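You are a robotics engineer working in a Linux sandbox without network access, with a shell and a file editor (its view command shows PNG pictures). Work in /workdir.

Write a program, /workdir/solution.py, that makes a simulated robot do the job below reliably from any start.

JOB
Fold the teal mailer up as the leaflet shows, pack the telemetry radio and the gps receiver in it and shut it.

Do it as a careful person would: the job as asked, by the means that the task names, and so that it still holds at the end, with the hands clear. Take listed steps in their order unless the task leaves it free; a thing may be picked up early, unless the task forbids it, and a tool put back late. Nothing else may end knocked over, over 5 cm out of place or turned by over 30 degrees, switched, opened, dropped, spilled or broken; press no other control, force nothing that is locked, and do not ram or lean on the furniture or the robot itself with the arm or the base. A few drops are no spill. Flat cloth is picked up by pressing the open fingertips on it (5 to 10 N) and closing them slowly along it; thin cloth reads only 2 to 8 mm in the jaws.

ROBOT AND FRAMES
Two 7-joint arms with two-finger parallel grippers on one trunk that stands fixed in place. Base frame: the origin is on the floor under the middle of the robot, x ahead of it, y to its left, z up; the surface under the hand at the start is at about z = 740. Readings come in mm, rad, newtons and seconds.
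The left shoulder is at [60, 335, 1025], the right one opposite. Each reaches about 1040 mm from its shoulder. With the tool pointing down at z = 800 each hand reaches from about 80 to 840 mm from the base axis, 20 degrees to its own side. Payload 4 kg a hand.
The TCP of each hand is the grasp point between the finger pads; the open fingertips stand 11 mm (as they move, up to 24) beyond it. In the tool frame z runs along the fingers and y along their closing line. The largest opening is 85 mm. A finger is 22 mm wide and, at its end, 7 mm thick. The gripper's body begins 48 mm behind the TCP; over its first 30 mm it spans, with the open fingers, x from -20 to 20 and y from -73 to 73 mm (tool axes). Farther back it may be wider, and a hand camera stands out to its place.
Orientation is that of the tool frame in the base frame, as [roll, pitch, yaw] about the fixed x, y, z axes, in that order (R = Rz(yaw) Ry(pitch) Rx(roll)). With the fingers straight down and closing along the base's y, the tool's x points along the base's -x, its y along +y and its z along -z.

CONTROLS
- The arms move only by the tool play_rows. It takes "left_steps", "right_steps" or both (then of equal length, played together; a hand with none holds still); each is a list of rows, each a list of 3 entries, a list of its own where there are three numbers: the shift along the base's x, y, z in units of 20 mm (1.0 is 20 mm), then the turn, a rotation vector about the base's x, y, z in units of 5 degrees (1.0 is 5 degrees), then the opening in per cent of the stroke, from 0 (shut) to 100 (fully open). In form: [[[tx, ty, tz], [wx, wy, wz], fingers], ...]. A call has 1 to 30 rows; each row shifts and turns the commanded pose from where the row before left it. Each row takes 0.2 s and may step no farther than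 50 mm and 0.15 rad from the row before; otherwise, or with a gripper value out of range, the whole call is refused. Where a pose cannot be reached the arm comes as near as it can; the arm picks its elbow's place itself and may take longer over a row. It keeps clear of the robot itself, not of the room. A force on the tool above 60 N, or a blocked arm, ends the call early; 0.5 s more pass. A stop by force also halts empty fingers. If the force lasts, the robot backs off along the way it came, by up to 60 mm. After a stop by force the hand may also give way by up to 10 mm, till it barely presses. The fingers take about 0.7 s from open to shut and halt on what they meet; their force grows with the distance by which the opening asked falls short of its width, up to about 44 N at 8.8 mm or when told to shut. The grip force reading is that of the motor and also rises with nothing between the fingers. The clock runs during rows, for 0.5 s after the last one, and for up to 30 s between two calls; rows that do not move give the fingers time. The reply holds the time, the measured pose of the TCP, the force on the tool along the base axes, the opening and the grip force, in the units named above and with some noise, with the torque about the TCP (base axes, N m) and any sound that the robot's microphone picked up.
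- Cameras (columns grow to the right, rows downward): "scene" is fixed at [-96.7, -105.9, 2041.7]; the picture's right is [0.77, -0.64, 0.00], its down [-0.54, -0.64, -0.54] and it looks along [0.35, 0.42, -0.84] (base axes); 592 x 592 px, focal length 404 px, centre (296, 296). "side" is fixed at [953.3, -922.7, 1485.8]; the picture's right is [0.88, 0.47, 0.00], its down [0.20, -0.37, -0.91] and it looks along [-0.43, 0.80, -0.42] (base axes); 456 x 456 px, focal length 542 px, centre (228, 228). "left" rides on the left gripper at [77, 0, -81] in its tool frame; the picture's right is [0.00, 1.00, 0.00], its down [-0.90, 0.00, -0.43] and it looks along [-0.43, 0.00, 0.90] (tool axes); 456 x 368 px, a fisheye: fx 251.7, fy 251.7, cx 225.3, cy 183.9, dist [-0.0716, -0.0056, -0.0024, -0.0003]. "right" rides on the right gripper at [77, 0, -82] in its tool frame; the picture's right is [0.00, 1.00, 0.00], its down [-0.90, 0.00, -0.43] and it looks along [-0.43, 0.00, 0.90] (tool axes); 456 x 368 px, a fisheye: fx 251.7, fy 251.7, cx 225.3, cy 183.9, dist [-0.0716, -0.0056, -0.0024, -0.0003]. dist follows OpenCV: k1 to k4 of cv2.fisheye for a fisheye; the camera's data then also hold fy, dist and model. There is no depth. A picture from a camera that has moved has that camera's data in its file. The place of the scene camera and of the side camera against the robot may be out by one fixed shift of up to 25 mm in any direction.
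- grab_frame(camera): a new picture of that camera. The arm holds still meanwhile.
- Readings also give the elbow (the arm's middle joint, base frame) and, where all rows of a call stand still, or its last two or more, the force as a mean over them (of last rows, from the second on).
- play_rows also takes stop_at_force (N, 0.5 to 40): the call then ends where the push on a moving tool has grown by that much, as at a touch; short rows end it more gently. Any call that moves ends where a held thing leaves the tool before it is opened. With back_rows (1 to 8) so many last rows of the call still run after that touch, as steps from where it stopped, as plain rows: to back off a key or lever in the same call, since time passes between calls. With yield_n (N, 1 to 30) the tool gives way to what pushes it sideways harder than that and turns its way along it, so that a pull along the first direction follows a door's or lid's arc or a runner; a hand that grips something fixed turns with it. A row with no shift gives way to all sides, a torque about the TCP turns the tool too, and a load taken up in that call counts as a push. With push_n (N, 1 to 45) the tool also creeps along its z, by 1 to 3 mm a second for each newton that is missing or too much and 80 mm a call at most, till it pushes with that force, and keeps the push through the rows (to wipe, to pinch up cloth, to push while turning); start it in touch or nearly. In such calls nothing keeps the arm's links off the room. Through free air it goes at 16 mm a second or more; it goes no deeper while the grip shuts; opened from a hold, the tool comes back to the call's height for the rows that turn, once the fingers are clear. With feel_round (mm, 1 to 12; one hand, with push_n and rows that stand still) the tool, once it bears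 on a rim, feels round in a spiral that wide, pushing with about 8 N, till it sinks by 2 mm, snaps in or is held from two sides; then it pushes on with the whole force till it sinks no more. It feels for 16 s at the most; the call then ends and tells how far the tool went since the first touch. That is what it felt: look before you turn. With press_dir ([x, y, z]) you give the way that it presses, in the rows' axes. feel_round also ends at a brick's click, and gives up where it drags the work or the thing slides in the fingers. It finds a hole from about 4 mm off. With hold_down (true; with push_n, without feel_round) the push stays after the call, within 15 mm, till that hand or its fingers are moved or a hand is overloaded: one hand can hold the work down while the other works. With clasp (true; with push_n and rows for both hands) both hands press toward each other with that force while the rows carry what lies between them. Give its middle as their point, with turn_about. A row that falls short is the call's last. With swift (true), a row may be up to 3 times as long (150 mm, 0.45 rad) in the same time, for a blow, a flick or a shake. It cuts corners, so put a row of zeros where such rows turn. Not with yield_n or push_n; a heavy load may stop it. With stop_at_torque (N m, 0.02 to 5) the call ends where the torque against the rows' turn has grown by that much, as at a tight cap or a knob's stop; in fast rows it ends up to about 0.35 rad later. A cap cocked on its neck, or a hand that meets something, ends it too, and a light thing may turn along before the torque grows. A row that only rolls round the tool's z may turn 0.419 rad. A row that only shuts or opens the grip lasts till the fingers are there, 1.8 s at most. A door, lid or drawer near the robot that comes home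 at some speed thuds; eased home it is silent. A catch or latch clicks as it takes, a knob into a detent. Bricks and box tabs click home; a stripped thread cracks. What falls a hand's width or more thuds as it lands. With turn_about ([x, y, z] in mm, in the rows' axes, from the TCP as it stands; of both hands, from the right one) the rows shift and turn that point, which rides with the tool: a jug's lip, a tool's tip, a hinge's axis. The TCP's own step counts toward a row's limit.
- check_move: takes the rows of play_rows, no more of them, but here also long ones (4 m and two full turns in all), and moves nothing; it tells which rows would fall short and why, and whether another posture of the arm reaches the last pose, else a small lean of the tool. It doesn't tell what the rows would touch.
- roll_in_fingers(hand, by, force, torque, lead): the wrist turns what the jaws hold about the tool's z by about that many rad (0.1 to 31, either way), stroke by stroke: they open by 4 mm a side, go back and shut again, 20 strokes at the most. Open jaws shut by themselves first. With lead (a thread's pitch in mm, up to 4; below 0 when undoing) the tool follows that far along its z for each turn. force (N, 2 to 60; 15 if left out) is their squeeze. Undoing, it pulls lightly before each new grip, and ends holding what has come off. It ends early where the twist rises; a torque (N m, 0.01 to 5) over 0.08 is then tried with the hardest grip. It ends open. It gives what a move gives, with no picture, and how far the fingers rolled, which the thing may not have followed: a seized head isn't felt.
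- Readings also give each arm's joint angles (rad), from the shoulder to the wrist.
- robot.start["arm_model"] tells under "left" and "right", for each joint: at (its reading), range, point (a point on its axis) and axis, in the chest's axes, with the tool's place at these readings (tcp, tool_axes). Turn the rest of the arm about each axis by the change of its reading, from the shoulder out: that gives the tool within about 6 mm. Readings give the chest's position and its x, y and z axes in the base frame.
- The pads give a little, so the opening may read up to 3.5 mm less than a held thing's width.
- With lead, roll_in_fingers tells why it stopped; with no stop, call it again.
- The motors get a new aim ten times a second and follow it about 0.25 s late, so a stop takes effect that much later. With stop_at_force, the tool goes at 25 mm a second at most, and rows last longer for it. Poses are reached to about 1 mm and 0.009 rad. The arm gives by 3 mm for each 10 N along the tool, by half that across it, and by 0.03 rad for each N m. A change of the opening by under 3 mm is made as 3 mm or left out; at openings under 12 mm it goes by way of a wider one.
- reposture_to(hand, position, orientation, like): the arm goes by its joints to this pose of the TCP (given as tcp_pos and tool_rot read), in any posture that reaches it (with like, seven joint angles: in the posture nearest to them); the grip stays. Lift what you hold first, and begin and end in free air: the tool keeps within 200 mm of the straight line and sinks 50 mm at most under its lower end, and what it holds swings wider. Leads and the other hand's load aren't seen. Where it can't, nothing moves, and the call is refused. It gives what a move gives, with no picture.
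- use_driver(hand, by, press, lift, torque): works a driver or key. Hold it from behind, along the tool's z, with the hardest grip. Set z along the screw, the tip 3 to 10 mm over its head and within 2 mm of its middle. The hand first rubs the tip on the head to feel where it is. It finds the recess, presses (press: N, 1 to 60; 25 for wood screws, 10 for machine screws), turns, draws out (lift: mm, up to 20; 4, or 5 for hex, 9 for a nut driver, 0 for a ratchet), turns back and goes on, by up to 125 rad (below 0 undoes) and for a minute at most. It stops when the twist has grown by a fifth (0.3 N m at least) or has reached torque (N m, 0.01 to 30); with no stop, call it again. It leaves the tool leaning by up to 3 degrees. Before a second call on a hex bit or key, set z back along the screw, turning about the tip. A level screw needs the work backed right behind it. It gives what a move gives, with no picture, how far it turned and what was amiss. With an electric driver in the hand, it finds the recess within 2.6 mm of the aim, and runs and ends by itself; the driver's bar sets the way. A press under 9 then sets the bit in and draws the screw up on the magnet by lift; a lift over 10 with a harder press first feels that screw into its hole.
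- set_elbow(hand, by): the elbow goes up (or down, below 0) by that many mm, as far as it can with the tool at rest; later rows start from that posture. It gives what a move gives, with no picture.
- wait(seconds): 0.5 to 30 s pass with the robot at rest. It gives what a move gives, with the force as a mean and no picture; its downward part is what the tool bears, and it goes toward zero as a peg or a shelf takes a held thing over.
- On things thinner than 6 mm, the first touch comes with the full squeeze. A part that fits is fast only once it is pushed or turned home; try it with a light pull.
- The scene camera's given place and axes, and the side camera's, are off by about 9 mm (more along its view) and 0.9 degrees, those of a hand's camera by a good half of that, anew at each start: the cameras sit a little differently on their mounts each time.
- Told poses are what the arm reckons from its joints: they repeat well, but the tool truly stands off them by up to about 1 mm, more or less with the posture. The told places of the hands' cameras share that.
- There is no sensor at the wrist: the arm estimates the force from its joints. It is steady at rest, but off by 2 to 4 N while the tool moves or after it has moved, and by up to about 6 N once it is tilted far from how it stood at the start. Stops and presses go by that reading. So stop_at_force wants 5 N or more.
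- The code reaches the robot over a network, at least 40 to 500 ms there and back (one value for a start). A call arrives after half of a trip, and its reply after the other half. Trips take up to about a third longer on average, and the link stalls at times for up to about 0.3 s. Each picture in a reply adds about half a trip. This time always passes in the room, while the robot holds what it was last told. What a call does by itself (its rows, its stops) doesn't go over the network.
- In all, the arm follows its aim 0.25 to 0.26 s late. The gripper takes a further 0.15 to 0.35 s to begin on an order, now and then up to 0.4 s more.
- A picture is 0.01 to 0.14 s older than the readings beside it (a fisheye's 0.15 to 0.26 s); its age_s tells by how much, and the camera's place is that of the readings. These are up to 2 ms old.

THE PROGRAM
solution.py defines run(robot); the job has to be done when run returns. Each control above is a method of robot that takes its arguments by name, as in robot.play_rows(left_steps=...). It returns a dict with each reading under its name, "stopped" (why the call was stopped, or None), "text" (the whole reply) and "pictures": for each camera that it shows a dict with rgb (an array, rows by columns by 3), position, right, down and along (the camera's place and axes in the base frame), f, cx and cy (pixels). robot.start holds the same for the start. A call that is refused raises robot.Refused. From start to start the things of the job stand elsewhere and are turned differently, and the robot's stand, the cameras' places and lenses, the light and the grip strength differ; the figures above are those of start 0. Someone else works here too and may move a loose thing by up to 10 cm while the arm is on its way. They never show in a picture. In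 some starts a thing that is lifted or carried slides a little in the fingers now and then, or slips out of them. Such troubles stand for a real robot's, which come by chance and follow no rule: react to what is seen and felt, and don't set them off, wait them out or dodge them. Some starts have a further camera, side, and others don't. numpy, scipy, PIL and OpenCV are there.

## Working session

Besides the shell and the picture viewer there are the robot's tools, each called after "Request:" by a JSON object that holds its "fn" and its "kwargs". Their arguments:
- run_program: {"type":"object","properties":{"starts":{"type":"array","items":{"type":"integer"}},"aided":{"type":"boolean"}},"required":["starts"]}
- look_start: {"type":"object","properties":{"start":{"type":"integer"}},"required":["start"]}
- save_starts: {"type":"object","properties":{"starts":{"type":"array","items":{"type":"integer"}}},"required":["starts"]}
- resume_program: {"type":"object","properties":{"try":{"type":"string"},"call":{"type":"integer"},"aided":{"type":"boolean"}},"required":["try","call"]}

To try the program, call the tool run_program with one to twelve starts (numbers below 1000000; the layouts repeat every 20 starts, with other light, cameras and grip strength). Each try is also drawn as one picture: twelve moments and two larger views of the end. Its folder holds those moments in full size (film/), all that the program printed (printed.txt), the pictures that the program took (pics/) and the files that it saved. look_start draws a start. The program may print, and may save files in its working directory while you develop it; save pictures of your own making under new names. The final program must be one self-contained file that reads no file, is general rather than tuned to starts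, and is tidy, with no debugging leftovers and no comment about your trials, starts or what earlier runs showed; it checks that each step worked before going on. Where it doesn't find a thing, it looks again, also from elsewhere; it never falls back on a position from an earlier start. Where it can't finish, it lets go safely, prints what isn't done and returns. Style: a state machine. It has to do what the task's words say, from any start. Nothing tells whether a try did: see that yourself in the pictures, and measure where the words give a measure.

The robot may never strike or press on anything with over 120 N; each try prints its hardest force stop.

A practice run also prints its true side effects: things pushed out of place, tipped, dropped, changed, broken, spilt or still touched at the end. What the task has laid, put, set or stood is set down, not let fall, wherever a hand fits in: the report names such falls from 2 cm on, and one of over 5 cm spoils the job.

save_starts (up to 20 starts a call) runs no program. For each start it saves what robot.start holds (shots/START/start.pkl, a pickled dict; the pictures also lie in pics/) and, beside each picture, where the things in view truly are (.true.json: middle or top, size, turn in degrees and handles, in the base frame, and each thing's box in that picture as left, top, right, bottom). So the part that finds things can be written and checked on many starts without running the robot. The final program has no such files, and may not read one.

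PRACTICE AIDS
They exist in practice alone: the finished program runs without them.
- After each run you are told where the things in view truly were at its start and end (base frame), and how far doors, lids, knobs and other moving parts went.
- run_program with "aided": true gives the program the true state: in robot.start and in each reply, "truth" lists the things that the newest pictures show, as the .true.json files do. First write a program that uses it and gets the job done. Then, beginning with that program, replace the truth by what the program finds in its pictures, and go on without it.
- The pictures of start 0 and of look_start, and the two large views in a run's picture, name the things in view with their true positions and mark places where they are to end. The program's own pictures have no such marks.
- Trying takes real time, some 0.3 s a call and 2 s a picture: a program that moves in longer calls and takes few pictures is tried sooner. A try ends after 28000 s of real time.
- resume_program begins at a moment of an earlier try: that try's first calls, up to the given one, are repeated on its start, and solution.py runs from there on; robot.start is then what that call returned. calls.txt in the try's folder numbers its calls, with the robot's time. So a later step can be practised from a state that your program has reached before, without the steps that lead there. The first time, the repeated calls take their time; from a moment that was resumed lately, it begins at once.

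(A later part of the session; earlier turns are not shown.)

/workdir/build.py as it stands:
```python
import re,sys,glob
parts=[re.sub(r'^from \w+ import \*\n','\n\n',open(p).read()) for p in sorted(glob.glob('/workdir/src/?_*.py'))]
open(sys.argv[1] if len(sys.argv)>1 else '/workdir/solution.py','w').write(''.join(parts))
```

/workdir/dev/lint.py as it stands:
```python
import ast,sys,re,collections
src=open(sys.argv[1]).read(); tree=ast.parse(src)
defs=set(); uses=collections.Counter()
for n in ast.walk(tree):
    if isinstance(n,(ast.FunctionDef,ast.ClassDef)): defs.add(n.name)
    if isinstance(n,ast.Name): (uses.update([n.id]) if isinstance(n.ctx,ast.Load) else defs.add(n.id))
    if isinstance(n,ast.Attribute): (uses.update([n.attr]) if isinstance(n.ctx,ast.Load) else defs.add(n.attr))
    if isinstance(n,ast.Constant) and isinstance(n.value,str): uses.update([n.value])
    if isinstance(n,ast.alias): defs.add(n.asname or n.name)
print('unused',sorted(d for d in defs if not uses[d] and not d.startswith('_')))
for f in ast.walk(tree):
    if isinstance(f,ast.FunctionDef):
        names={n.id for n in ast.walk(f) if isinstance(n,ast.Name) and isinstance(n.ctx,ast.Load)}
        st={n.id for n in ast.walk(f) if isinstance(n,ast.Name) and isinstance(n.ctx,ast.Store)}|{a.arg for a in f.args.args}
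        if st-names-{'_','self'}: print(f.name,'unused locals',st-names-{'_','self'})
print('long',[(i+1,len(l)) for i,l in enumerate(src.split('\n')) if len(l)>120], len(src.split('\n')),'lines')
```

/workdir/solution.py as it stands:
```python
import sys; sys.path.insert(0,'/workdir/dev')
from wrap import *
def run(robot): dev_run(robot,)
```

Request:
{"fn": "run_program", "kwargs": {"starts": [1027,1020,1048,1047,1042,1024,214,210], "aided": true}}

```text
start 1027: the program ran to its end; ended at 900 s after 437 calls; force stops 0; side effects: none; picture: runs/068_start1027/film.png
truly, at the start (base frame, mm): teal mailer middle [453.0, -107.0, 741.0], turned 140.0 degrees; telemetry radio middle [547.0, 89.0, 748.0], turned -156.0 degrees; teal mailer inside top [451.0, -110.0, 743.0], turned 140.0 degrees; gps receiver middle [495.0, -412.0, 748.0], turned 122.0 degrees; teal mailer left lid wing middle [422.0, -297.0, 741.0], turned to 0.0 degrees (shut 90.0, open 0.0); teal mailer left back ear middle [484.0, -239.0, 741.0], turned to 0.0 degrees (shut 90.0, open 0.0); teal mailer left inner wall middle [593.0, -224.0, 741.0], turned to 0.0 degrees (shut 90.0, open 0.0); teal mailer right front ear middle [423.0, 26.0, 741.0], turned to -0.0 degrees (shut 90.0, open 0.0); teal mailer left wall top middle [569.0, -204.0, 741.0], turned to 0.0 degrees (shut 90.0, open 0.0); teal mailer left outer wall middle [544.0, -183.0, 741.0], turned to -0.0 degrees (shut 90.0, open 0.0); teal mailer front wall middle [507.0, -43.0, 741.0], turned to 0.0 degrees (shut 90.0, open 0.0); teal mailer lid middle [347.0, -233.0, 741.0], turned to -0.0 degrees (shut 90.0, open 0.0); teal mailer back wall middle [399.0, -171.0, 741.0], turned to -0.0 degrees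 (shut 90.0, open 0.0); teal mailer tuck flap middle [296.0, -293.0, 741.0], turned to -0.0 degrees (shut 90.0, open 0.0); teal mailer right outer wall middle [363.0, -31.0, 741.0], turned to -0.0 degrees (shut 90.0, open 0.0); teal mailer right wall top middle [338.0, -10.0, 741.0], turned to 0.0 degrees (shut 90.0, open 0.0)
truly, at the end (base frame, mm): teal mailer middle [501.0, 6.0, 741.0], turned -97.0 degrees; telemetry radio middle [499.0, 25.0, 751.0], turned -152.0 degrees; teal mailer inside top [505.0, 6.0, 743.0], turned -97.0 degrees; gps receiver middle [512.0, -23.0, 751.0], turned 124.0 degrees; teal mailer left wall top middle [511.0, 91.0, 801.0], turned to 88.0 degrees (shut 90.0, open 0.0); teal mailer right wall top middle [490.0, -78.0, 800.0], turned to 91.8 degrees (shut 90.0, open 0.0); teal mailer left outer wall middle [511.0, 94.0, 771.0], turned to 89.5 degrees (shut 90.0, open 0.0); teal mailer right outer wall middle [490.0, -82.0, 771.0], turned to 89.5 degrees (shut 90.0, open 0.0); teal mailer left back ear middle [540.0, 87.0, 769.0], turned to 89.5 degrees (shut 90.0, open 0.0); teal mailer right back ear middle [520.0, -82.0, 769.0], turned to 89.5 degrees (shut 90.0, open 0.0); teal mailer left lid wing middle [510.0, 79.0, 777.0], turned to 100.5 degrees (shut 90.0, open 0.0); teal mailer left inner wall middle [510.0, 87.0, 772.0], turned to 91.3 degrees (shut 90.0, open 0.0); teal mailer right lid wing middle [493.0, -65.0, 777.0], turned to 103.3 degrees (shut 90.0, open 0.0); teal mailer right inner wall middle [491.0, -75.0, 771.0], turned to 87.5 degrees (shut 90.0, open 0.0); teal mailer left front ear middle [480.0, 94.0, 770.0], turned to 89.5 degrees (shut 90.0, open 0.0); teal mailer right front ear middle [460.0,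 -75.0, 770.0], turned to 89.5 degrees (shut 90.0, open 0.0)
truly, parts that move: teal mailer left lid wing turns from 90 (shut) to 0 (open) degrees: 0 at the start, 0 to 172 on the way, 100.5 at the end; teal mailer left back ear turns from 90 (shut) to 0 (open) degrees: 0 at the start, -19.9 to 162.9 on the way, 89.5 at the end; teal mailer left inner wall turns from 90 (shut) to 0 (open) degrees: 0 at the start, 0 to 133.5 on the way, 91.3 at the end; teal mailer right front ear turns from 90 (shut) to 0 (open) degrees: -0 at the start, -18.3 to 165.5 on the way, 89.5 at the end; teal mailer left wall top turns from 90 (shut) to 0 (open) degrees: 0 at the start, 0 to 92.2 on the way, 88 at the end; teal mailer left outer wall turns from 90 (shut) to 0 (open) degrees: -0 at the start, -0.1 to 90.8 on the way, 89.5 at the end; teal mailer front wall turns from 90 (shut) to 0 (open) degrees: 0 at the start, 0 to 143 on the way, 89.2 at the end; teal mailer lid turns from 90 (shut) to 0 (open) degrees: -0 at the start, -0.5 to 91.3 on the way, 91.3 at the end
survey
park telemetry radio
  the telemetry radio has slipped out of the fingers
check
survey
park telemetry radio
slide
slide
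slide
slide
slide
bend tuck
raise lid
slide
bend front
raise front
bend inner right
bend inner left
fold ears left
right walls left
roll wall left
fold ears right
roll wall right
pack telemetry radio
pack gps receiver
fold first wing
fold wing and tuck
shut lid
press lid
The mailer is folded, packed and shut.

start 1020: the program ran to its end; ended at 858 s after 403 calls; force stops 0; side effects: none; picture: runs/068_start1020/film.png
truly, at the start (base frame, mm): teal mailer middle [433.0, -47.0, 741.0], turned -42.0 degrees; telemetry radio middle [450.0, 254.0, 748.0], turned 165.0 degrees; teal mailer inside top [436.0, -44.0, 743.0], turned -42.0 degrees; gps receiver middle [362.0, -260.0, 748.0], turned -20.0 degrees; teal mailer left lid wing middle [470.0, 143.0, 741.0], turned to 0.0 degrees (shut 90.0, open 0.0); teal mailer tuck flap middle [596.0, 135.0, 741.0], turned to -0.0 degrees (shut 90.0, open 0.0); teal mailer lid middle [544.0, 77.0, 741.0], turned to -0.0 degrees (shut 90.0, open 0.0); teal mailer left back ear middle [407.0, 87.0, 741.0], turned to 0.0 degrees (shut 90.0, open 0.0); teal mailer back wall middle [489.0, 16.0, 741.0], turned to -0.0 degrees (shut 90.0, open 0.0); teal mailer right lid wing middle [617.0, 11.0, 741.0], turned to 0.0 degrees (shut 90.0, open 0.0); teal mailer right front ear middle [459.0, -180.0, 741.0], turned to -0.0 degrees (shut 90.0, open 0.0); teal mailer right inner wall middle [570.0, -169.0, 741.0], turned to 0.0 degrees (shut 90.0, open 0.0); teal mailer right wall top middle [545.0, -147.0, 741.0], turned to 0.0 degrees (shut 90.0, open 0.0); teal mailer right outer wall middle [521.0, -125.0, 741.0], turned to -0.0 degrees (shut 90.0, open 0.0); teal mailer left outer wall middle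 [345.0, 32.0, 741.0], turned to -0.0 degrees (shut 90.0, open 0.0); teal mailer left wall top middle [321.0, 54.0, 741.0], turned to 0.0 degrees (shut 90.0, open 0.0)
truly, at the end (base frame, mm): teal mailer middle [485.0, -41.0, 741.0], turned -98.0 degrees; telemetry radio middle [494.0, -11.0, 751.0], turned 27.0 degrees; teal mailer inside top [489.0, -42.0, 743.0], turned -98.0 degrees; gps receiver middle [495.0, -67.0, 751.0], turned -25.0 degrees; teal mailer right wall top middle [474.0, -126.0, 800.0], turned to 92.6 degrees (shut 90.0, open 0.0); teal mailer left wall top middle [496.0, 43.0, 801.0], turned to 87.5 degrees (shut 90.0, open 0.0); teal mailer right outer wall middle [473.0, -129.0, 771.0], turned to 89.5 degrees (shut 90.0, open 0.0); teal mailer left outer wall middle [497.0, 46.0, 771.0], turned to 89.5 degrees (shut 90.0, open 0.0); teal mailer right back ear middle [503.0, -130.0, 769.0], turned to 89.5 degrees (shut 90.0, open 0.0); teal mailer right lid wing middle [476.0, -113.0, 778.0], turned to 103.3 degrees (shut 90.0, open 0.0); teal mailer left back ear middle [526.0, 39.0, 769.0], turned to 89.5 degrees (shut 90.0, open 0.0); teal mailer right inner wall middle [474.0, -122.0, 771.0], turned to 86.7 degrees (shut 90.0, open 0.0); teal mailer left lid wing middle [495.0, 31.0, 777.0], turned to 100.6 degrees (shut 90.0, open 0.0); teal mailer left inner wall middle [496.0, 39.0, 772.0], turned to 91.8 degrees (shut 90.0, open 0.0); teal mailer right front ear middle [443.0, -122.0, 770.0], turned to 89.5 degrees (shut 90.0, open 0.0); teal mailer left front ear middle [466.0, 47.0, 770.0], turned to 89.5 degrees (shut 90.0, open 0.0)
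truly, parts that move: teal mailer left lid wing turns from 90 (shut) to 0 (open) degrees: 0 at the start, 0 to 172 on the way, 100.6 at the end; teal mailer tuck flap turns from 90 (shut) to 0 (open) degrees: -0 at the start, -0 to 106.9 on the way, 88.6 at the end; teal mailer lid turns from 90 (shut) to 0 (open) degrees: -0 at the start, -0.4 to 91 on the way, 91 at the end; teal mailer left back ear turns from 90 (shut) to 0 (open) degrees: 0 at the start, -16.8 to 161.7 on the way, 89.5 at the end; teal mailer back wall turns from 90 (shut) to 0 (open) degrees: -0 at the start, -0 to 143.8 on the way, 91 at the end; teal mailer right lid wing turns from 90 (shut) to 0 (open) degrees: 0 at the start, -16.7 to 172 on the way, 103.3 at the end; teal mailer right front ear turns from 90 (shut) to 0 (open) degrees: -0 at the start, -21 to 166.9 on the way, 89.5 at the end; teal mailer right inner wall turns from 90 (shut) to 0 (open) degrees: 0 at the start, 0 to 137.1 on the way, 86.7 at the end
survey
park telemetry radio
park gps receiver
slide
slide
slide
slide
bend tuck
raise lid
slide
bend front
raise front
bend inner right
bend inner left
fold ears left
right walls left
roll wall left
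fold ears right
roll wall right
pack telemetry radio
pack gps receiver
fold first wing
fold wing and tuck
shut lid
press lid
The mailer is folded, packed and shut.

start 1048: the program ran to its end; ended at 848 s after 417 calls; force stops 0; side effects: none; picture: runs/068_start1048/film.png
truly, at the start (base frame, mm): teal mailer middle [535.0, 170.0, 741.0], turned -141.0 degrees; telemetry radio middle [590.0, 368.0, 748.0], turned 14.0 degrees; teal mailer inside top [538.0, 167.0, 743.0], turned -141.0 degrees; gps receiver middle [492.0, -307.0, 748.0], turned 169.0 degrees; teal mailer left front ear middle [568.0, 302.0, 741.0], turned to -0.0 degrees (shut 90.0, open 0.0); teal mailer front wall middle [483.0, 235.0, 741.0], turned to 0.0 degrees (shut 90.0, open 0.0); teal mailer left outer wall middle [627.0, 244.0, 741.0], turned to -0.0 degrees (shut 90.0, open 0.0); teal mailer left wall top middle [652.0, 265.0, 741.0], turned to 0.0 degrees (shut 90.0, open 0.0); teal mailer left inner wall middle [677.0, 285.0, 741.0], turned to 0.0 degrees (shut 90.0, open 0.0); teal mailer right back ear middle [503.0, 38.0, 741.0], turned to 0.0 degrees (shut 90.0, open 0.0); teal mailer right lid wing middle [563.0, -21.0, 741.0], turned to 0.0 degrees (shut 90.0, open 0.0); teal mailer right inner wall middle [393.0, 54.0, 741.0], turned to 0.0 degrees (shut 90.0, open 0.0); teal mailer right front ear middle [399.0, 165.0, 741.0], turned to -0.0 degrees (shut 90.0, open 0.0); teal mailer right wall top middle [418.0, 75.0, 741.0], turned to 0.0 degrees (shut 90.0, open 0.0); teal mailer right outer wall middle [444.0, 96.0, 741.0], turned to -0.0 degrees (shut 90.0, open 0.0); teal mailer left back ear middle [671.0, 175.0, 741.0], turned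 to 0.0 degrees (shut 90.0, open 0.0)
truly, at the end (base frame, mm): teal mailer middle [515.0, 8.0, 741.0], turned -93.0 degrees; telemetry radio middle [520.0, 37.0, 751.0], turned 31.0 degrees; teal mailer inside top [519.0, 8.0, 743.0], turned -93.0 degrees; gps receiver middle [530.0, -21.0, 751.0], turned 170.0 degrees; teal mailer left wall top middle [520.0, 93.0, 801.0], turned to 88.6 degrees (shut 90.0, open 0.0); teal mailer right wall top middle [510.0, -77.0, 800.0], turned to 91.2 degrees (shut 90.0, open 0.0); teal mailer left outer wall middle [520.0, 97.0, 771.0], turned to 89.5 degrees (shut 90.0, open 0.0); teal mailer right outer wall middle [510.0, -80.0, 771.0], turned to 89.5 degrees (shut 90.0, open 0.0); teal mailer left back ear middle [549.0, 92.0, 769.0], turned to 89.5 degrees (shut 90.0, open 0.0); teal mailer left lid wing middle [520.0, 81.0, 777.0], turned to 100.6 degrees (shut 90.0, open 0.0); teal mailer left inner wall middle [520.0, 89.0, 772.0], turned to 90.7 degrees (shut 90.0, open 0.0); teal mailer right back ear middle [540.0, -78.0, 769.0], turned to 89.5 degrees (shut 90.0, open 0.0); teal mailer right lid wing middle [512.0, -64.0, 777.0], turned to 103.3 degrees (shut 90.0, open 0.0); teal mailer right inner wall middle [510.0, -73.0, 771.0], turned to 88.1 degrees (shut 90.0, open 0.0); teal mailer left front ear middle [489.0, 95.0, 770.0], turned to 89.5 degrees (shut 90.0, open 0.0); teal mailer right front ear middle [480.0, -75.0, 770.0], turned to 89.5 degrees (shut 90.0, open 0.0)
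truly, parts that move: teal mailer left front ear turns from 90 (shut) to 0 (open) degrees: -0 at the start, -19.9 to 162.7 on the way, 89.5 at the end; teal mailer front wall turns from 90 (shut) to 0 (open) degrees: 0 at the start, -0.1 to 143.5 on the way, 89.3 at the end; teal mailer left outer wall turns from 90 (shut) to 0 (open) degrees: -0 at the start, -0.1 to 90.7 on the way, 89.5 at the end; teal mailer left wall top turns from 90 (shut) to 0 (open) degrees: 0 at the start, 0 to 92.6 on the way, 88.6 at the end; teal mailer left inner wall turns from 90 (shut) to 0 (open) degrees: 0 at the start, 0 to 133.8 on the way, 90.7 at the end; teal mailer right back ear turns from 90 (shut) to 0 (open) degrees: 0 at the start, -21.7 to 163.9 on the way, 89.5 at the end; teal mailer right lid wing turns from 90 (shut) to 0 (open) degrees: 0 at the start, -19.7 to 172 on the way, 103.3 at the end; teal mailer right inner wall turns from 90 (shut) to 0 (open) degrees: 0 at the start, 0 to 136.1 on the way, 88.1 at the end
survey
park telemetry radio
park gps receiver
slide
slide
bend tuck
raise lid
slide
bend front
raise front
bend inner right
bend inner left
fold ears left
right walls left
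roll wall left
fold ears right
roll wall right
pack telemetry radio
pack gps receiver
  the gps receiver has slipped out of the fingers
check
survey
pack gps receiver
fold first wing
fold wing and tuck
shut lid
press lid
The mailer is folded, packed and shut.

start 1047: the program ran to its end; ended at 857 s after 399 calls; force stops 0; side effects: none; picture: runs/068_start1047/film.png
truly, at the start (base frame, mm): teal mailer middle [453.0, -107.0, 741.0], turned 140.0 degrees; telemetry radio middle [547.0, 89.0, 748.0], turned -156.0 degrees; teal mailer inside top [451.0, -110.0, 743.0], turned 140.0 degrees; gps receiver middle [495.0, -412.0, 748.0], turned 122.0 degrees; teal mailer right front ear middle [423.0, 26.0, 741.0], turned to -0.0 degrees (shut 90.0, open 0.0); teal mailer right wall top middle [338.0, -10.0, 741.0], turned to 0.0 degrees (shut 90.0, open 0.0); teal mailer right outer wall middle [363.0, -31.0, 741.0], turned to -0.0 degrees (shut 90.0, open 0.0); teal mailer right inner wall middle [313.0, 11.0, 741.0], turned to 0.0 degrees (shut 90.0, open 0.0); teal mailer right back ear middle [317.0, -100.0, 741.0], turned to 0.0 degrees (shut 90.0, open 0.0); teal mailer front wall middle [507.0, -43.0, 741.0], turned to 0.0 degrees (shut 90.0, open 0.0); teal mailer left lid wing middle [422.0, -297.0, 741.0], turned to 0.0 degrees (shut 90.0, open 0.0); teal mailer back wall middle [399.0, -171.0, 741.0], turned to -0.0 degrees (shut 90.0, open 0.0); teal mailer left back ear middle [483.0, -240.0, 741.0], turned to 0.0 degrees (shut 90.0, open 0.0); teal mailer right lid wing middle [271.0, -170.0, 741.0], turned to 0.0 degrees (shut 90.0, open 0.0); teal mailer left inner wall middle [593.0, -225.0, 741.0], turned to 0.0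 degrees (shut 90.0, open 0.0); teal mailer left front ear middle [589.0, -114.0, 741.0], turned to -0.0 degrees (shut 90.0, open 0.0)
truly, at the end (base frame, mm): teal mailer middle [510.0, 3.0, 741.0], turned -95.0 degrees; telemetry radio middle [505.0, 22.0, 751.0], turned -150.0 degrees; teal mailer inside top [514.0, 3.0, 743.0], turned -95.0 degrees; gps receiver middle [520.0, -24.0, 751.0], turned 126.0 degrees; teal mailer left wall top middle [518.0, 88.0, 801.0], turned to 87.8 degrees (shut 90.0, open 0.0); teal mailer right wall top middle [503.0, -82.0, 800.0], turned to 91.6 degrees (shut 90.0, open 0.0); teal mailer left outer wall middle [518.0, 91.0, 771.0], turned to 89.5 degrees (shut 90.0, open 0.0); teal mailer right outer wall middle [502.0, -85.0, 771.0], turned to 89.5 degrees (shut 90.0, open 0.0); teal mailer left back ear middle [547.0, 85.0, 769.0], turned to 89.5 degrees (shut 90.0, open 0.0); teal mailer left lid wing middle [518.0, 76.0, 777.0], turned to 100.4 degrees (shut 90.0, open 0.0); teal mailer left inner wall middle [517.0, 84.0, 772.0], turned to 91.5 degrees (shut 90.0, open 0.0); teal mailer right back ear middle [532.0, -84.0, 769.0], turned to 89.5 degrees (shut 90.0, open 0.0); teal mailer right lid wing middle [505.0, -69.0, 777.0], turned to 103.3 degrees (shut 90.0, open 0.0); teal mailer right inner wall middle [503.0, -78.0, 771.0], turned to 87.8 degrees (shut 90.0, open 0.0); teal mailer left front ear middle [487.0, 91.0, 770.0], turned to 89.5 degrees (shut 90.0, open 0.0); teal mailer right front ear middle [472.0, -79.0, 770.0], turned to 89.5 degrees (shut 90.0, open 0.0)
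truly, parts that move: teal mailer right front ear turns from 90 (shut) to 0 (open) degrees: -0 at the start, -19.8 to 165.2 on the way, 89.5 at the end; teal mailer right wall top turns from 90 (shut) to 0 (open) degrees: 0 at the start, 0 to 92.8 on the way, 91.6 at the end; teal mailer right outer wall turns from 90 (shut) to 0 (open) degrees: -0 at the start, -0 to 90.6 on the way, 89.5 at the end; teal mailer right inner wall turns from 90 (shut) to 0 (open) degrees: 0 at the start, 0 to 133.6 on the way, 87.8 at the end; teal mailer right back ear turns from 90 (shut) to 0 (open) degrees: 0 at the start, -21.9 to 164.7 on the way, 89.5 at the end; teal mailer front wall turns from 90 (shut) to 0 (open) degrees: 0 at the start, 0 to 143.5 on the way, 89.4 at the end; teal mailer left lid wing turns from 90 (shut) to 0 (open) degrees: 0 at the start, 0 to 172 on the way, 100.4 at the end; teal mailer back wall turns from 90 (shut) to 0 (open) degrees: -0 at the start, -0 to 145.9 on the way, 91 at the end
survey
park telemetry radio
slide
slide
slide
slide
slide
bend tuck
raise lid
slide
bend front
raise front
bend inner right
bend inner left
fold ears left
right walls left
roll wall left
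fold ears right
roll wall right
pack telemetry radio
pack gps receiver
fold first wing
fold wing and tuck
shut lid
press lid
The mailer is folded, packed and shut.

start 1042: the program ran to its end; ended at 843 s after 392 calls; force stops 0; side effects: none; picture: runs/068_start1042/film.png
truly, at the start (base frame, mm): teal mailer middle [584.0, 25.0, 741.0], turned -62.0 degrees; telemetry radio middle [368.0, 195.0, 748.0], turned -73.0 degrees; teal mailer inside top [587.0, 27.0, 743.0], turned -62.0 degrees; gps receiver middle [807.0, -212.0, 748.0], turned 103.0 degrees; teal mailer left inner wall middle [497.0, 186.0, 741.0], turned to 0.0 degrees (shut 90.0, open 0.0); teal mailer left wall top middle [512.0, 158.0, 741.0], turned to 0.0 degrees (shut 90.0, open 0.0); teal mailer left outer wall middle [527.0, 129.0, 741.0], turned to -0.0 degrees (shut 90.0, open 0.0); teal mailer left back ear middle [604.0, 160.0, 741.0], turned to 0.0 degrees (shut 90.0, open 0.0); teal mailer left front ear middle [460.0, 82.0, 741.0], turned to -0.0 degrees (shut 90.0, open 0.0); teal mailer left lid wing middle [683.0, 191.0, 741.0], turned to 0.0 degrees (shut 90.0, open 0.0); teal mailer back wall middle [657.0, 65.0, 741.0], turned to -0.0 degrees (shut 90.0, open 0.0); teal mailer front wall middle [510.0, -15.0, 741.0], turned to 0.0 degrees (shut 90.0, open 0.0); teal mailer lid middle [729.0, 104.0, 741.0], turned to -0.0 degrees (shut 90.0, open 0.0); leaflet middle [821.0, 349.0, 873.0], turned -42.0 degrees; teal mailer tuck flap middle [798.0, 141.0, 741.0], turned to -0.0 degrees (shut 90.0, open 0.0); teal mailer right back ear middle [707.0, -32.0, 741.0], turned to 0.0 degrees (shut 90.0, open 0.0)
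truly, at the end (base frame, mm): teal mailer middle [508.0, 98.0, 741.0], turned -83.0 degrees; teal mailer inside top [512.0, 98.0, 743.0], turned -83.0 degrees; gps receiver middle [526.0, 74.0, 751.0], turned 106.0 degrees; teal mailer right wall top middle [519.0, 13.0, 801.0], turned to 89.2 degrees (shut 90.0, open 0.0); teal mailer left wall top middle [498.0, 182.0, 801.0], turned to 87.1 degrees (shut 90.0, open 0.0); teal mailer right outer wall middle [519.0, 10.0, 771.0], turned to 89.5 degrees (shut 90.0, open 0.0); teal mailer left outer wall middle [497.0, 186.0, 771.0], turned to 89.5 degrees (shut 90.0, open 0.0); teal mailer right back ear middle [549.0, 17.0, 769.0], turned to 89.5 degrees (shut 90.0, open 0.0); teal mailer right lid wing middle [518.0, 27.0, 777.0], turned to 103.3 degrees (shut 90.0, open 0.0); teal mailer right inner wall middle [519.0, 17.0, 772.0], turned to 90.1 degrees (shut 90.0, open 0.0); teal mailer left back ear middle [527.0, 186.0, 769.0], turned to 89.5 degrees (shut 90.0, open 0.0); teal mailer left lid wing middle [500.0, 171.0, 777.0], turned to 100.5 degrees (shut 90.0, open 0.0); teal mailer left inner wall middle [498.0, 179.0, 772.0], turned to 92.2 degrees (shut 90.0, open 0.0); teal mailer right front ear middle [489.0, 10.0, 770.0], turned to 89.5 degrees (shut 90.0, open 0.0); teal mailer lid middle [509.0, 98.0, 798.0], turned to 91.3 degrees (shut 90.0, open 0.0); teal mailer back wall middle [561.0, 105.0, 771.0], turned to 91.0 degrees (shut 90.0, open 0.0)
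truly, parts that move: teal mailer left inner wall turns from 90 (shut) to 0 (open) degrees: 0 at the start, 0 to 132.7 on the way, 92.2 at the end; teal mailer left wall top turns from 90 (shut) to 0 (open) degrees: 0 at the start, 0 to 90.9 on the way, 87.1 at the end; teal mailer left outer wall turns from 90 (shut) to 0 (open) degrees: -0 at the start, -0 to 90.9 on the way, 89.5 at the end; teal mailer left back ear turns from 90 (shut) to 0 (open) degrees: 0 at the start, -17 to 161.9 on the way, 89.5 at the end; teal mailer left front ear turns from 90 (shut) to 0 (open) degrees: -0 at the start, -16.3 to 162.4 on the way, 89.5 at the end; teal mailer left lid wing turns from 90 (shut) to 0 (open) degrees: 0 at the start, 0 to 172 on the way, 100.5 at the end; teal mailer back wall turns from 90 (shut) to 0 (open) degrees: -0 at the start, -0 to 143.9 on the way, 91 at the end; teal mailer front wall turns from 90 (shut) to 0 (open) degrees: 0 at the start, 0 to 142.2 on the way, 89.4 at the end
survey
park telemetry radio
  the telemetry radio is not between the fingers
check
park telemetry radio
slide
slide
bend tuck
raise lid
slide
bend front
raise front
bend inner right
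bend inner left
fold ears left
right walls left
roll wall left
fold ears right
roll wall right
pack telemetry radio
pack gps receiver
fold first wing
fold wing and tuck
shut lid
press lid
The mailer is folded, packed and shut.

start 1024: the program ran to its end; ended at 931 s after 405 calls; force stops 0; side effects: none; picture: runs/068_start1024/film.png
truly, at the start (base frame, mm): teal mailer middle [573.0, 41.0, 741.0], turned 25.0 degrees; telemetry radio middle [707.0, 335.0, 748.0], turned -61.0 degrees; teal mailer inside top [571.0, 45.0, 743.0], turned 25.0 degrees; gps receiver middle [646.0, -132.0, 748.0], turned -80.0 degrees; teal mailer left front ear middle [508.0, -79.0, 741.0], turned to -0.0 degrees (shut 90.0, open 0.0); teal mailer tuck flap middle [472.0, 263.0, 741.0], turned to -0.0 degrees (shut 90.0, open 0.0); teal mailer lid middle [504.0, 191.0, 741.0], turned to -0.0 degrees (shut 90.0, open 0.0); teal mailer left wall top middle [435.0, -22.0, 741.0], turned to 0.0 degrees (shut 90.0, open 0.0); teal mailer front wall middle [607.0, -35.0, 741.0], turned to 0.0 degrees (shut 90.0, open 0.0); teal mailer left inner wall middle [406.0, -35.0, 741.0], turned to 0.0 degrees (shut 90.0, open 0.0); teal mailer left outer wall middle [465.0, -8.0, 741.0], turned to -0.0 degrees (shut 90.0, open 0.0); teal mailer right lid wing middle [593.0, 233.0, 741.0], turned to 0.0 degrees (shut 90.0, open 0.0); teal mailer left lid wing middle [414.0, 151.0, 741.0], turned to 0.0 degrees (shut 90.0, open 0.0); teal mailer back wall middle [538.0, 117.0, 741.0], turned to -0.0 degrees (shut 90.0, open 0.0); teal mailer right back ear middle [637.0, 161.0, 741.0], turned to 0.0 degrees (shut 90.0, open 0.0); teal mailer left back ear middle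 [440.0, 71.0, 741.0], turned to 0.0 degrees (shut 90.0, open 0.0)
truly, at the end (base frame, mm): teal mailer middle [523.0, 10.0, 741.0], turned -94.0 degrees; telemetry radio middle [521.0, 31.0, 751.0], turned -150.0 degrees; teal mailer inside top [527.0, 9.0, 743.0], turned -94.0 degrees; gps receiver middle [535.0, -18.0, 751.0], turned -79.0 degrees; teal mailer right wall top middle [516.0, -75.0, 800.0], turned to 90.9 degrees (shut 90.0, open 0.0); teal mailer left wall top middle [529.0, 95.0, 801.0], turned to 89.7 degrees (shut 90.0, open 0.0); teal mailer right outer wall middle [516.0, -79.0, 771.0], turned to 89.5 degrees (shut 90.0, open 0.0); teal mailer left outer wall middle [529.0, 98.0, 771.0], turned to 89.5 degrees (shut 90.0, open 0.0); teal mailer right back ear middle [546.0, -77.0, 769.0], turned to 89.5 degrees (shut 90.0, open 0.0); teal mailer right lid wing middle [518.0, -62.0, 777.0], turned to 103.3 degrees (shut 90.0, open 0.0); teal mailer left back ear middle [559.0, 92.0, 769.0], turned to 89.5 degrees (shut 90.0, open 0.0); teal mailer right inner wall middle [516.0, -71.0, 771.0], turned to 88.4 degrees (shut 90.0, open 0.0); teal mailer left lid wing middle [529.0, 82.0, 777.0], turned to 100.9 degrees (shut 90.0, open 0.0); teal mailer left inner wall middle [529.0, 91.0, 772.0], turned to 89.6 degrees (shut 90.0, open 0.0); teal mailer right front ear middle [486.0, -73.0, 770.0], turned to 89.5 degrees (shut 90.0, open 0.0); teal mailer left front ear middle [499.0, 97.0, 770.0], turned to 89.5 degrees (shut 90.0, open 0.0)
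truly, parts that move: teal mailer left front ear turns from 90 (shut) to 0 (open) degrees: -0 at the start, -21.5 to 159.6 on the way, 89.5 at the end; teal mailer tuck flap turns from 90 (shut) to 0 (open) degrees: -0 at the start, -0 to 108.4 on the way, 88.2 at the end; teal mailer lid turns from 90 (shut) to 0 (open) degrees: -0 at the start, -1.4 to 91.4 on the way, 91.4 at the end; teal mailer left wall top turns from 90 (shut) to 0 (open) degrees: 0 at the start, 0 to 93.7 on the way, 89.7 at the end; teal mailer front wall turns from 90 (shut) to 0 (open) degrees: 0 at the start, -0.2 to 144.1 on the way, 89.4 at the end; teal mailer left inner wall turns from 90 (shut) to 0 (open) degrees: 0 at the start, 0 to 131.6 on the way, 89.6 at the end; teal mailer left outer wall turns from 90 (shut) to 0 (open) degrees: -0 at the start, -0.1 to 91 on the way, 89.5 at the end; teal mailer right lid wing turns from 90 (shut) to 0 (open) degrees: 0 at the start, -15.9 to 172 on the way, 103.3 at the end
survey
park gps receiver
slide
slide
slide
slide
bend tuck
raise lid
slide
bend front
raise front
bend inner right
bend inner left
fold ears left
right walls left
roll wall left
fold ears right
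roll wall right
pack telemetry radio
  the telemetry radio is not between the fingers
check
pack telemetry radio
pack gps receiver
fold first wing
fold wing and tuck
shut lid
press lid
The mailer is folded, packed and shut.

start 214: the program ran to its end; ended at 876 s after 396 calls; force stops 0; side effects: none; picture: runs/068_start214/film.png
truly, at the start (base frame, mm): teal mailer middle [570.0, -25.0, 741.0], turned -132.0 degrees; telemetry radio middle [525.0, 203.0, 748.0], turned -58.0 degrees; teal mailer inside top [573.0, -28.0, 743.0], turned -132.0 degrees; gps receiver middle [625.0, -354.0, 748.0], turned 137.0 degrees; teal mailer right inner wall middle [448.0, -162.0, 741.0], turned to 0.0 degrees (shut 90.0, open 0.0); teal mailer right back ear middle [559.0, -161.0, 741.0], turned to 0.0 degrees (shut 90.0, open 0.0); teal mailer right wall top middle [470.0, -138.0, 741.0], turned to 0.0 degrees (shut 90.0, open 0.0); teal mailer right outer wall middle [492.0, -113.0, 741.0], turned to -0.0 degrees (shut 90.0, open 0.0); teal mailer left front ear middle [581.0, 111.0, 741.0], turned to -0.0 degrees (shut 90.0, open 0.0); teal mailer right lid wing middle [628.0, -209.0, 741.0], turned to 0.0 degrees (shut 90.0, open 0.0); teal mailer front wall middle [508.0, 30.0, 741.0], turned to 0.0 degrees (shut 90.0, open 0.0); teal mailer right front ear middle [437.0, -51.0, 741.0], turned to -0.0 degrees (shut 90.0, open 0.0); teal mailer back wall middle [633.0, -81.0, 741.0], turned to -0.0 degrees (shut 90.0, open 0.0); teal mailer left outer wall middle [649.0, 63.0, 741.0], turned to -0.0 degrees (shut 90.0, open 0.0); teal mailer left wall top middle [671.0, 88.0, 741.0], turned to 0.0 degrees (shut 90.0, open 0.0); teal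 mailer left inner wall middle [692.0, 112.0, 741.0], turned to 0.0 degrees (shut 90.0, open 0.0)
truly, at the end (base frame, mm): teal mailer middle [512.0, 8.0, 741.0], turned -90.0 degrees; telemetry radio middle [507.0, 29.0, 751.0], turned -146.0 degrees; teal mailer inside top [516.0, 8.0, 743.0], turned -90.0 degrees; gps receiver middle [527.0, -19.0, 751.0], turned 147.0 degrees; teal mailer right wall top middle [511.0, -77.0, 800.0], turned to 91.0 degrees (shut 90.0, open 0.0); teal mailer left wall top middle [513.0, 94.0, 801.0], turned to 87.5 degrees (shut 90.0, open 0.0); teal mailer right outer wall middle [511.0, -80.0, 771.0], turned to 89.5 degrees (shut 90.0, open 0.0); teal mailer left outer wall middle [513.0, 97.0, 771.0], turned to 89.5 degrees (shut 90.0, open 0.0); teal mailer right back ear middle [541.0, -77.0, 769.0], turned to 89.5 degrees (shut 90.0, open 0.0); teal mailer left back ear middle [542.0, 93.0, 769.0], turned to 89.5 degrees (shut 90.0, open 0.0); teal mailer right lid wing middle [512.0, -64.0, 777.0], turned to 103.3 degrees (shut 90.0, open 0.0); teal mailer right inner wall middle [511.0, -73.0, 771.0], turned to 88.3 degrees (shut 90.0, open 0.0); teal mailer left lid wing middle [513.0, 81.0, 777.0], turned to 100.9 degrees (shut 90.0, open 0.0); teal mailer left inner wall middle [513.0, 90.0, 772.0], turned to 91.8 degrees (shut 90.0, open 0.0); teal mailer right front ear middle [481.0, -76.0, 770.0], turned to 89.5 degrees (shut 90.0, open 0.0); teal mailer left front ear middle [482.0, 94.0, 770.0], turned to 89.5 degrees (shut 90.0, open 0.0)
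truly, parts that move: teal mailer right inner wall turns from 90 (shut) to 0 (open) degrees: 0 at the start, -0.1 to 134.9 on the way, 88.3 at the end; teal mailer right back ear turns from 90 (shut) to 0 (open) degrees: 0 at the start, -18.9 to 162.2 on the way, 89.5 at the end; teal mailer right wall top turns from 90 (shut) to 0 (open) degrees: 0 at the start, 0 to 92.2 on the way, 91 at the end; teal mailer right outer wall turns from 90 (shut) to 0 (open) degrees: -0 at the start, -0 to 90.6 on the way, 89.5 at the end; teal mailer left front ear turns from 90 (shut) to 0 (open) degrees: -0 at the start, -18.5 to 160.5 on the way, 89.5 at the end; teal mailer right lid wing turns from 90 (shut) to 0 (open) degrees: 0 at the start, -19.3 to 172 on the way, 103.3 at the end; teal mailer front wall turns from 90 (shut) to 0 (open) degrees: 0 at the start, -0.3 to 143.1 on the way, 89.4 at the end; teal mailer right front ear turns from 90 (shut) to 0 (open) degrees: -0 at the start, -18.5 to 166.4 on the way, 89.5 at the end
survey
park telemetry radio
slide
slide
bend tuck
raise lid
slide
bend front
bend front
raise front
slide
bend inner right
bend inner left
fold ears left
right walls left
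roll wall left
fold ears right
roll wall right
pack telemetry radio
pack gps receiver
fold first wing
fold wing and tuck
shut lid
press lid
The mailer is folded, packed and shut.

start 210: the program ran to its end; ended at 915 s after 400 calls; force stops 0; side effects: none; picture: runs/068_start210/film.png
truly, at the start (base frame, mm): teal mailer middle [403.0, 94.0, 741.0], turned 147.0 degrees; telemetry radio middle [481.0, 309.0, 748.0], turned -92.0 degrees; teal mailer inside top [401.0, 91.0, 743.0], turned 147.0 degrees; gps receiver middle [413.0, -278.0, 748.0], turned -87.0 degrees; teal mailer left back ear middle [451.0, -34.0, 741.0], turned to 0.0 degrees (shut 90.0, open 0.0); teal mailer left inner wall middle [558.0, -5.0, 741.0], turned to 0.0 degrees (shut 90.0, open 0.0); teal mailer left lid wing middle [397.0, -99.0, 741.0], turned to 0.0 degrees (shut 90.0, open 0.0); teal mailer left wall top middle [531.0, 13.0, 741.0], turned to 0.0 degrees (shut 90.0, open 0.0); teal mailer front wall middle [448.0, 164.0, 741.0], turned to 0.0 degrees (shut 90.0, open 0.0); teal mailer left outer wall middle [503.0, 31.0, 741.0], turned to -0.0 degrees (shut 90.0, open 0.0); teal mailer right front ear middle [356.0, 222.0, 741.0], turned to -0.0 degrees (shut 90.0, open 0.0); teal mailer left front ear middle [539.0, 105.0, 741.0], turned to -0.0 degrees (shut 90.0, open 0.0); teal mailer lid middle [314.0, -45.0, 741.0], turned to -0.0 degrees (shut 90.0, open 0.0); teal mailer back wall middle [358.0, 24.0, 741.0], turned to -0.0 degrees (shut 90.0, open 0.0); teal mailer tuck flap middle [272.0, -111.0, 741.0], turned to -0.0 degrees (shut 90.0, open 0.0); teal mailer right outer wall middle [304.0, 158.0, 741.0], turned to -0.0 degrees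 (shut 90.0, open 0.0)
truly, at the end (base frame, mm): teal mailer middle [509.0, 7.0, 741.0], turned -96.0 degrees; telemetry radio middle [503.0, 26.0, 751.0], turned -150.0 degrees; teal mailer inside top [513.0, 6.0, 743.0], turned -96.0 degrees; gps receiver middle [520.0, -22.0, 751.0], turned -100.0 degrees; teal mailer right wall top middle [500.0, -78.0, 800.0], turned to 90.7 degrees (shut 90.0, open 0.0); teal mailer left wall top middle [517.0, 92.0, 801.0], turned to 89.2 degrees (shut 90.0, open 0.0); teal mailer right outer wall middle [500.0, -81.0, 771.0], turned to 89.5 degrees (shut 90.0, open 0.0); teal mailer left outer wall middle [518.0, 95.0, 771.0], turned to 89.5 degrees (shut 90.0, open 0.0); teal mailer right back ear middle [530.0, -81.0, 769.0], turned to 89.5 degrees (shut 90.0, open 0.0); teal mailer right lid wing middle [502.0, -65.0, 777.0], turned to 103.3 degrees (shut 90.0, open 0.0); teal mailer right inner wall middle [501.0, -74.0, 771.0], turned to 88.6 degrees (shut 90.0, open 0.0); teal mailer left back ear middle [547.0, 89.0, 769.0], turned to 89.5 degrees (shut 90.0, open 0.0); teal mailer left lid wing middle [517.0, 79.0, 777.0], turned to 100.9 degrees (shut 90.0, open 0.0); teal mailer left inner wall middle [517.0, 88.0, 772.0], turned to 90.1 degrees (shut 90.0, open 0.0); teal mailer right front ear middle [470.0, -75.0, 770.0], turned to 89.5 degrees (shut 90.0, open 0.0); teal mailer left front ear middle [487.0, 95.0, 770.0], turned to 89.5 degrees (shut 90.0, open 0.0)
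truly, parts that move: teal mailer left back ear turns from 90 (shut) to 0 (open) degrees: 0 at the start, -17.7 to 162.7 on the way, 89.5 at the end; teal mailer left inner wall turns from 90 (shut) to 0 (open) degrees: 0 at the start, 0 to 129.7 on the way, 90.1 at the end; teal mailer left lid wing turns from 90 (shut) to 0 (open) degrees: 0 at the start, 0 to 172 on the way, 100.9 at the end; teal mailer left wall top turns from 90 (shut) to 0 (open) degrees: 0 at the start, 0 to 93.2 on the way, 89.2 at the end; teal mailer front wall turns from 90 (shut) to 0 (open) degrees: 0 at the start, 0 to 142.7 on the way, 89.2 at the end; teal mailer left outer wall turns from 90 (shut) to 0 (open) degrees: -0 at the start, -0.1 to 90.8 on the way, 89.5 at the end; teal mailer right front ear turns from 90 (shut) to 0 (open) degrees: -0 at the start, -17.6 to 166 on the way, 89.5 at the end; teal mailer left front ear turns from 90 (shut) to 0 (open) degrees: -0 at the start, -17.6 to 161.5 on the way, 89.5 at the end
survey
park gps receiver
slide
slide
slide
slide
slide
bend tuck
raise lid
slide
bend front
raise front
bend inner right
bend inner left
fold ears left
right walls left
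roll wall left
fold ears right
roll wall right
pack telemetry radio
pack gps receiver
fold first wing
fold wing and tuck
shut lid
press lid
The mailer is folded, packed and shut.
```

```bash
cd /workdir; for s in 1042 1024; do grep -B4 -A6 TROUBLE runs/068_start$s/log.txt | cut -c1-170; echo; done; grep -A3 "bend front" runs/068_start214/log.txt | cut -c1-150
```

```text
  survey pose(-25.3,583.0,28.3) err(-0.3,-0.7,0.0)  tel(-211,362,17) err(1,-1,0) z8 t0 gps(205,793,0) err(-7,-14,0) z8 t0 lid -1 (-180,400,0) wall (-90,495,12)
#27 48s park telemetry radio 
  TROUBLE Trouble('the telemetry radio is not between the fingers')
  look pose(-25.9,583.8,28.4) err(-0.8,0.2,0.1)  cpu0.4
#38 79s park telemetry radio 
  picked cam16 lean0 w31.9 tel(-151,325,16) err(-2,-1,0) z8 t0 gps(205,793,0) err(-7,-14,0) z8 t0
  look pose(-25.9,583.2,28.4) err(-0.8,-0.5,0.1)  cpu0.4
  parked tel(-425,520,1) err(-1,-1,0) z8 t0 gps(205,793,0) err(-7,-14,0) z8 t0
#53 100s slide (-180,400,0)

#269 630s roll wall right 
    #283 r(84,25,15) F(0,-6,23) w16.0  heard: click, click
  look pose(-6.2,523.1,-4.3) err(-0.3,0.6,0.0)  cpu0.4
#290 684s pack telemetry radio 
  TROUBLE Trouble('the telemetry radio is not between the fingers')
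  look pose(-5.8,523.1,-4.3) err(0.1,0.5,0.0)  cpu0.4
#301 702s pack telemetry radio 
  picked cam28 lean12 w32.0 tel(-308,657,29) err(0,-1,0) z8 t0 gps(310,715,0) err(0,0,0) z8 t0
  look pose(-6.0,523.4,-4.5) err(-0.1,0.7,-0.0)  cpu0.4
  packed tel(-36,541,-55) in(-31,15,-51) err(0,2,5) z11 t0 gps(310,715,0) err(0,0,0) z8 t0
#316 732s pack gps receiver 

#103 211s bend front 
  look pose(-4.3,515.9,-2.4) err(-0.3,0.3,0.0) F=2/2? cpu1.5
#117 244s bend front 
  look pose(-5.4,523.0,-3.4) err(-0.4,-0.0,0.0) F=16/15? cpu1.4
#131 275s raise front 
  look pose(-6.4,526.3,-5.1) err(-0.2,0.3,0.0) F=84/83? cpu1.4
```

```bash
cd /workdir && python3 build.py && python3 dev/lint.py solution.py; cp solution.py v/cand2.py; wc -l solution.py; grep -nE "open\(|pickle|sys\.|truth|import " solution.py
```

```text
unused []
long [] 1730 lines
1729 solution.py
7:import itertools
8:import re
9:from collections import Counter, namedtuple
11:import cv2
12:import numpy as np
13:from scipy import ndimage
14:from scipy.spatial.transform import Rotation
```

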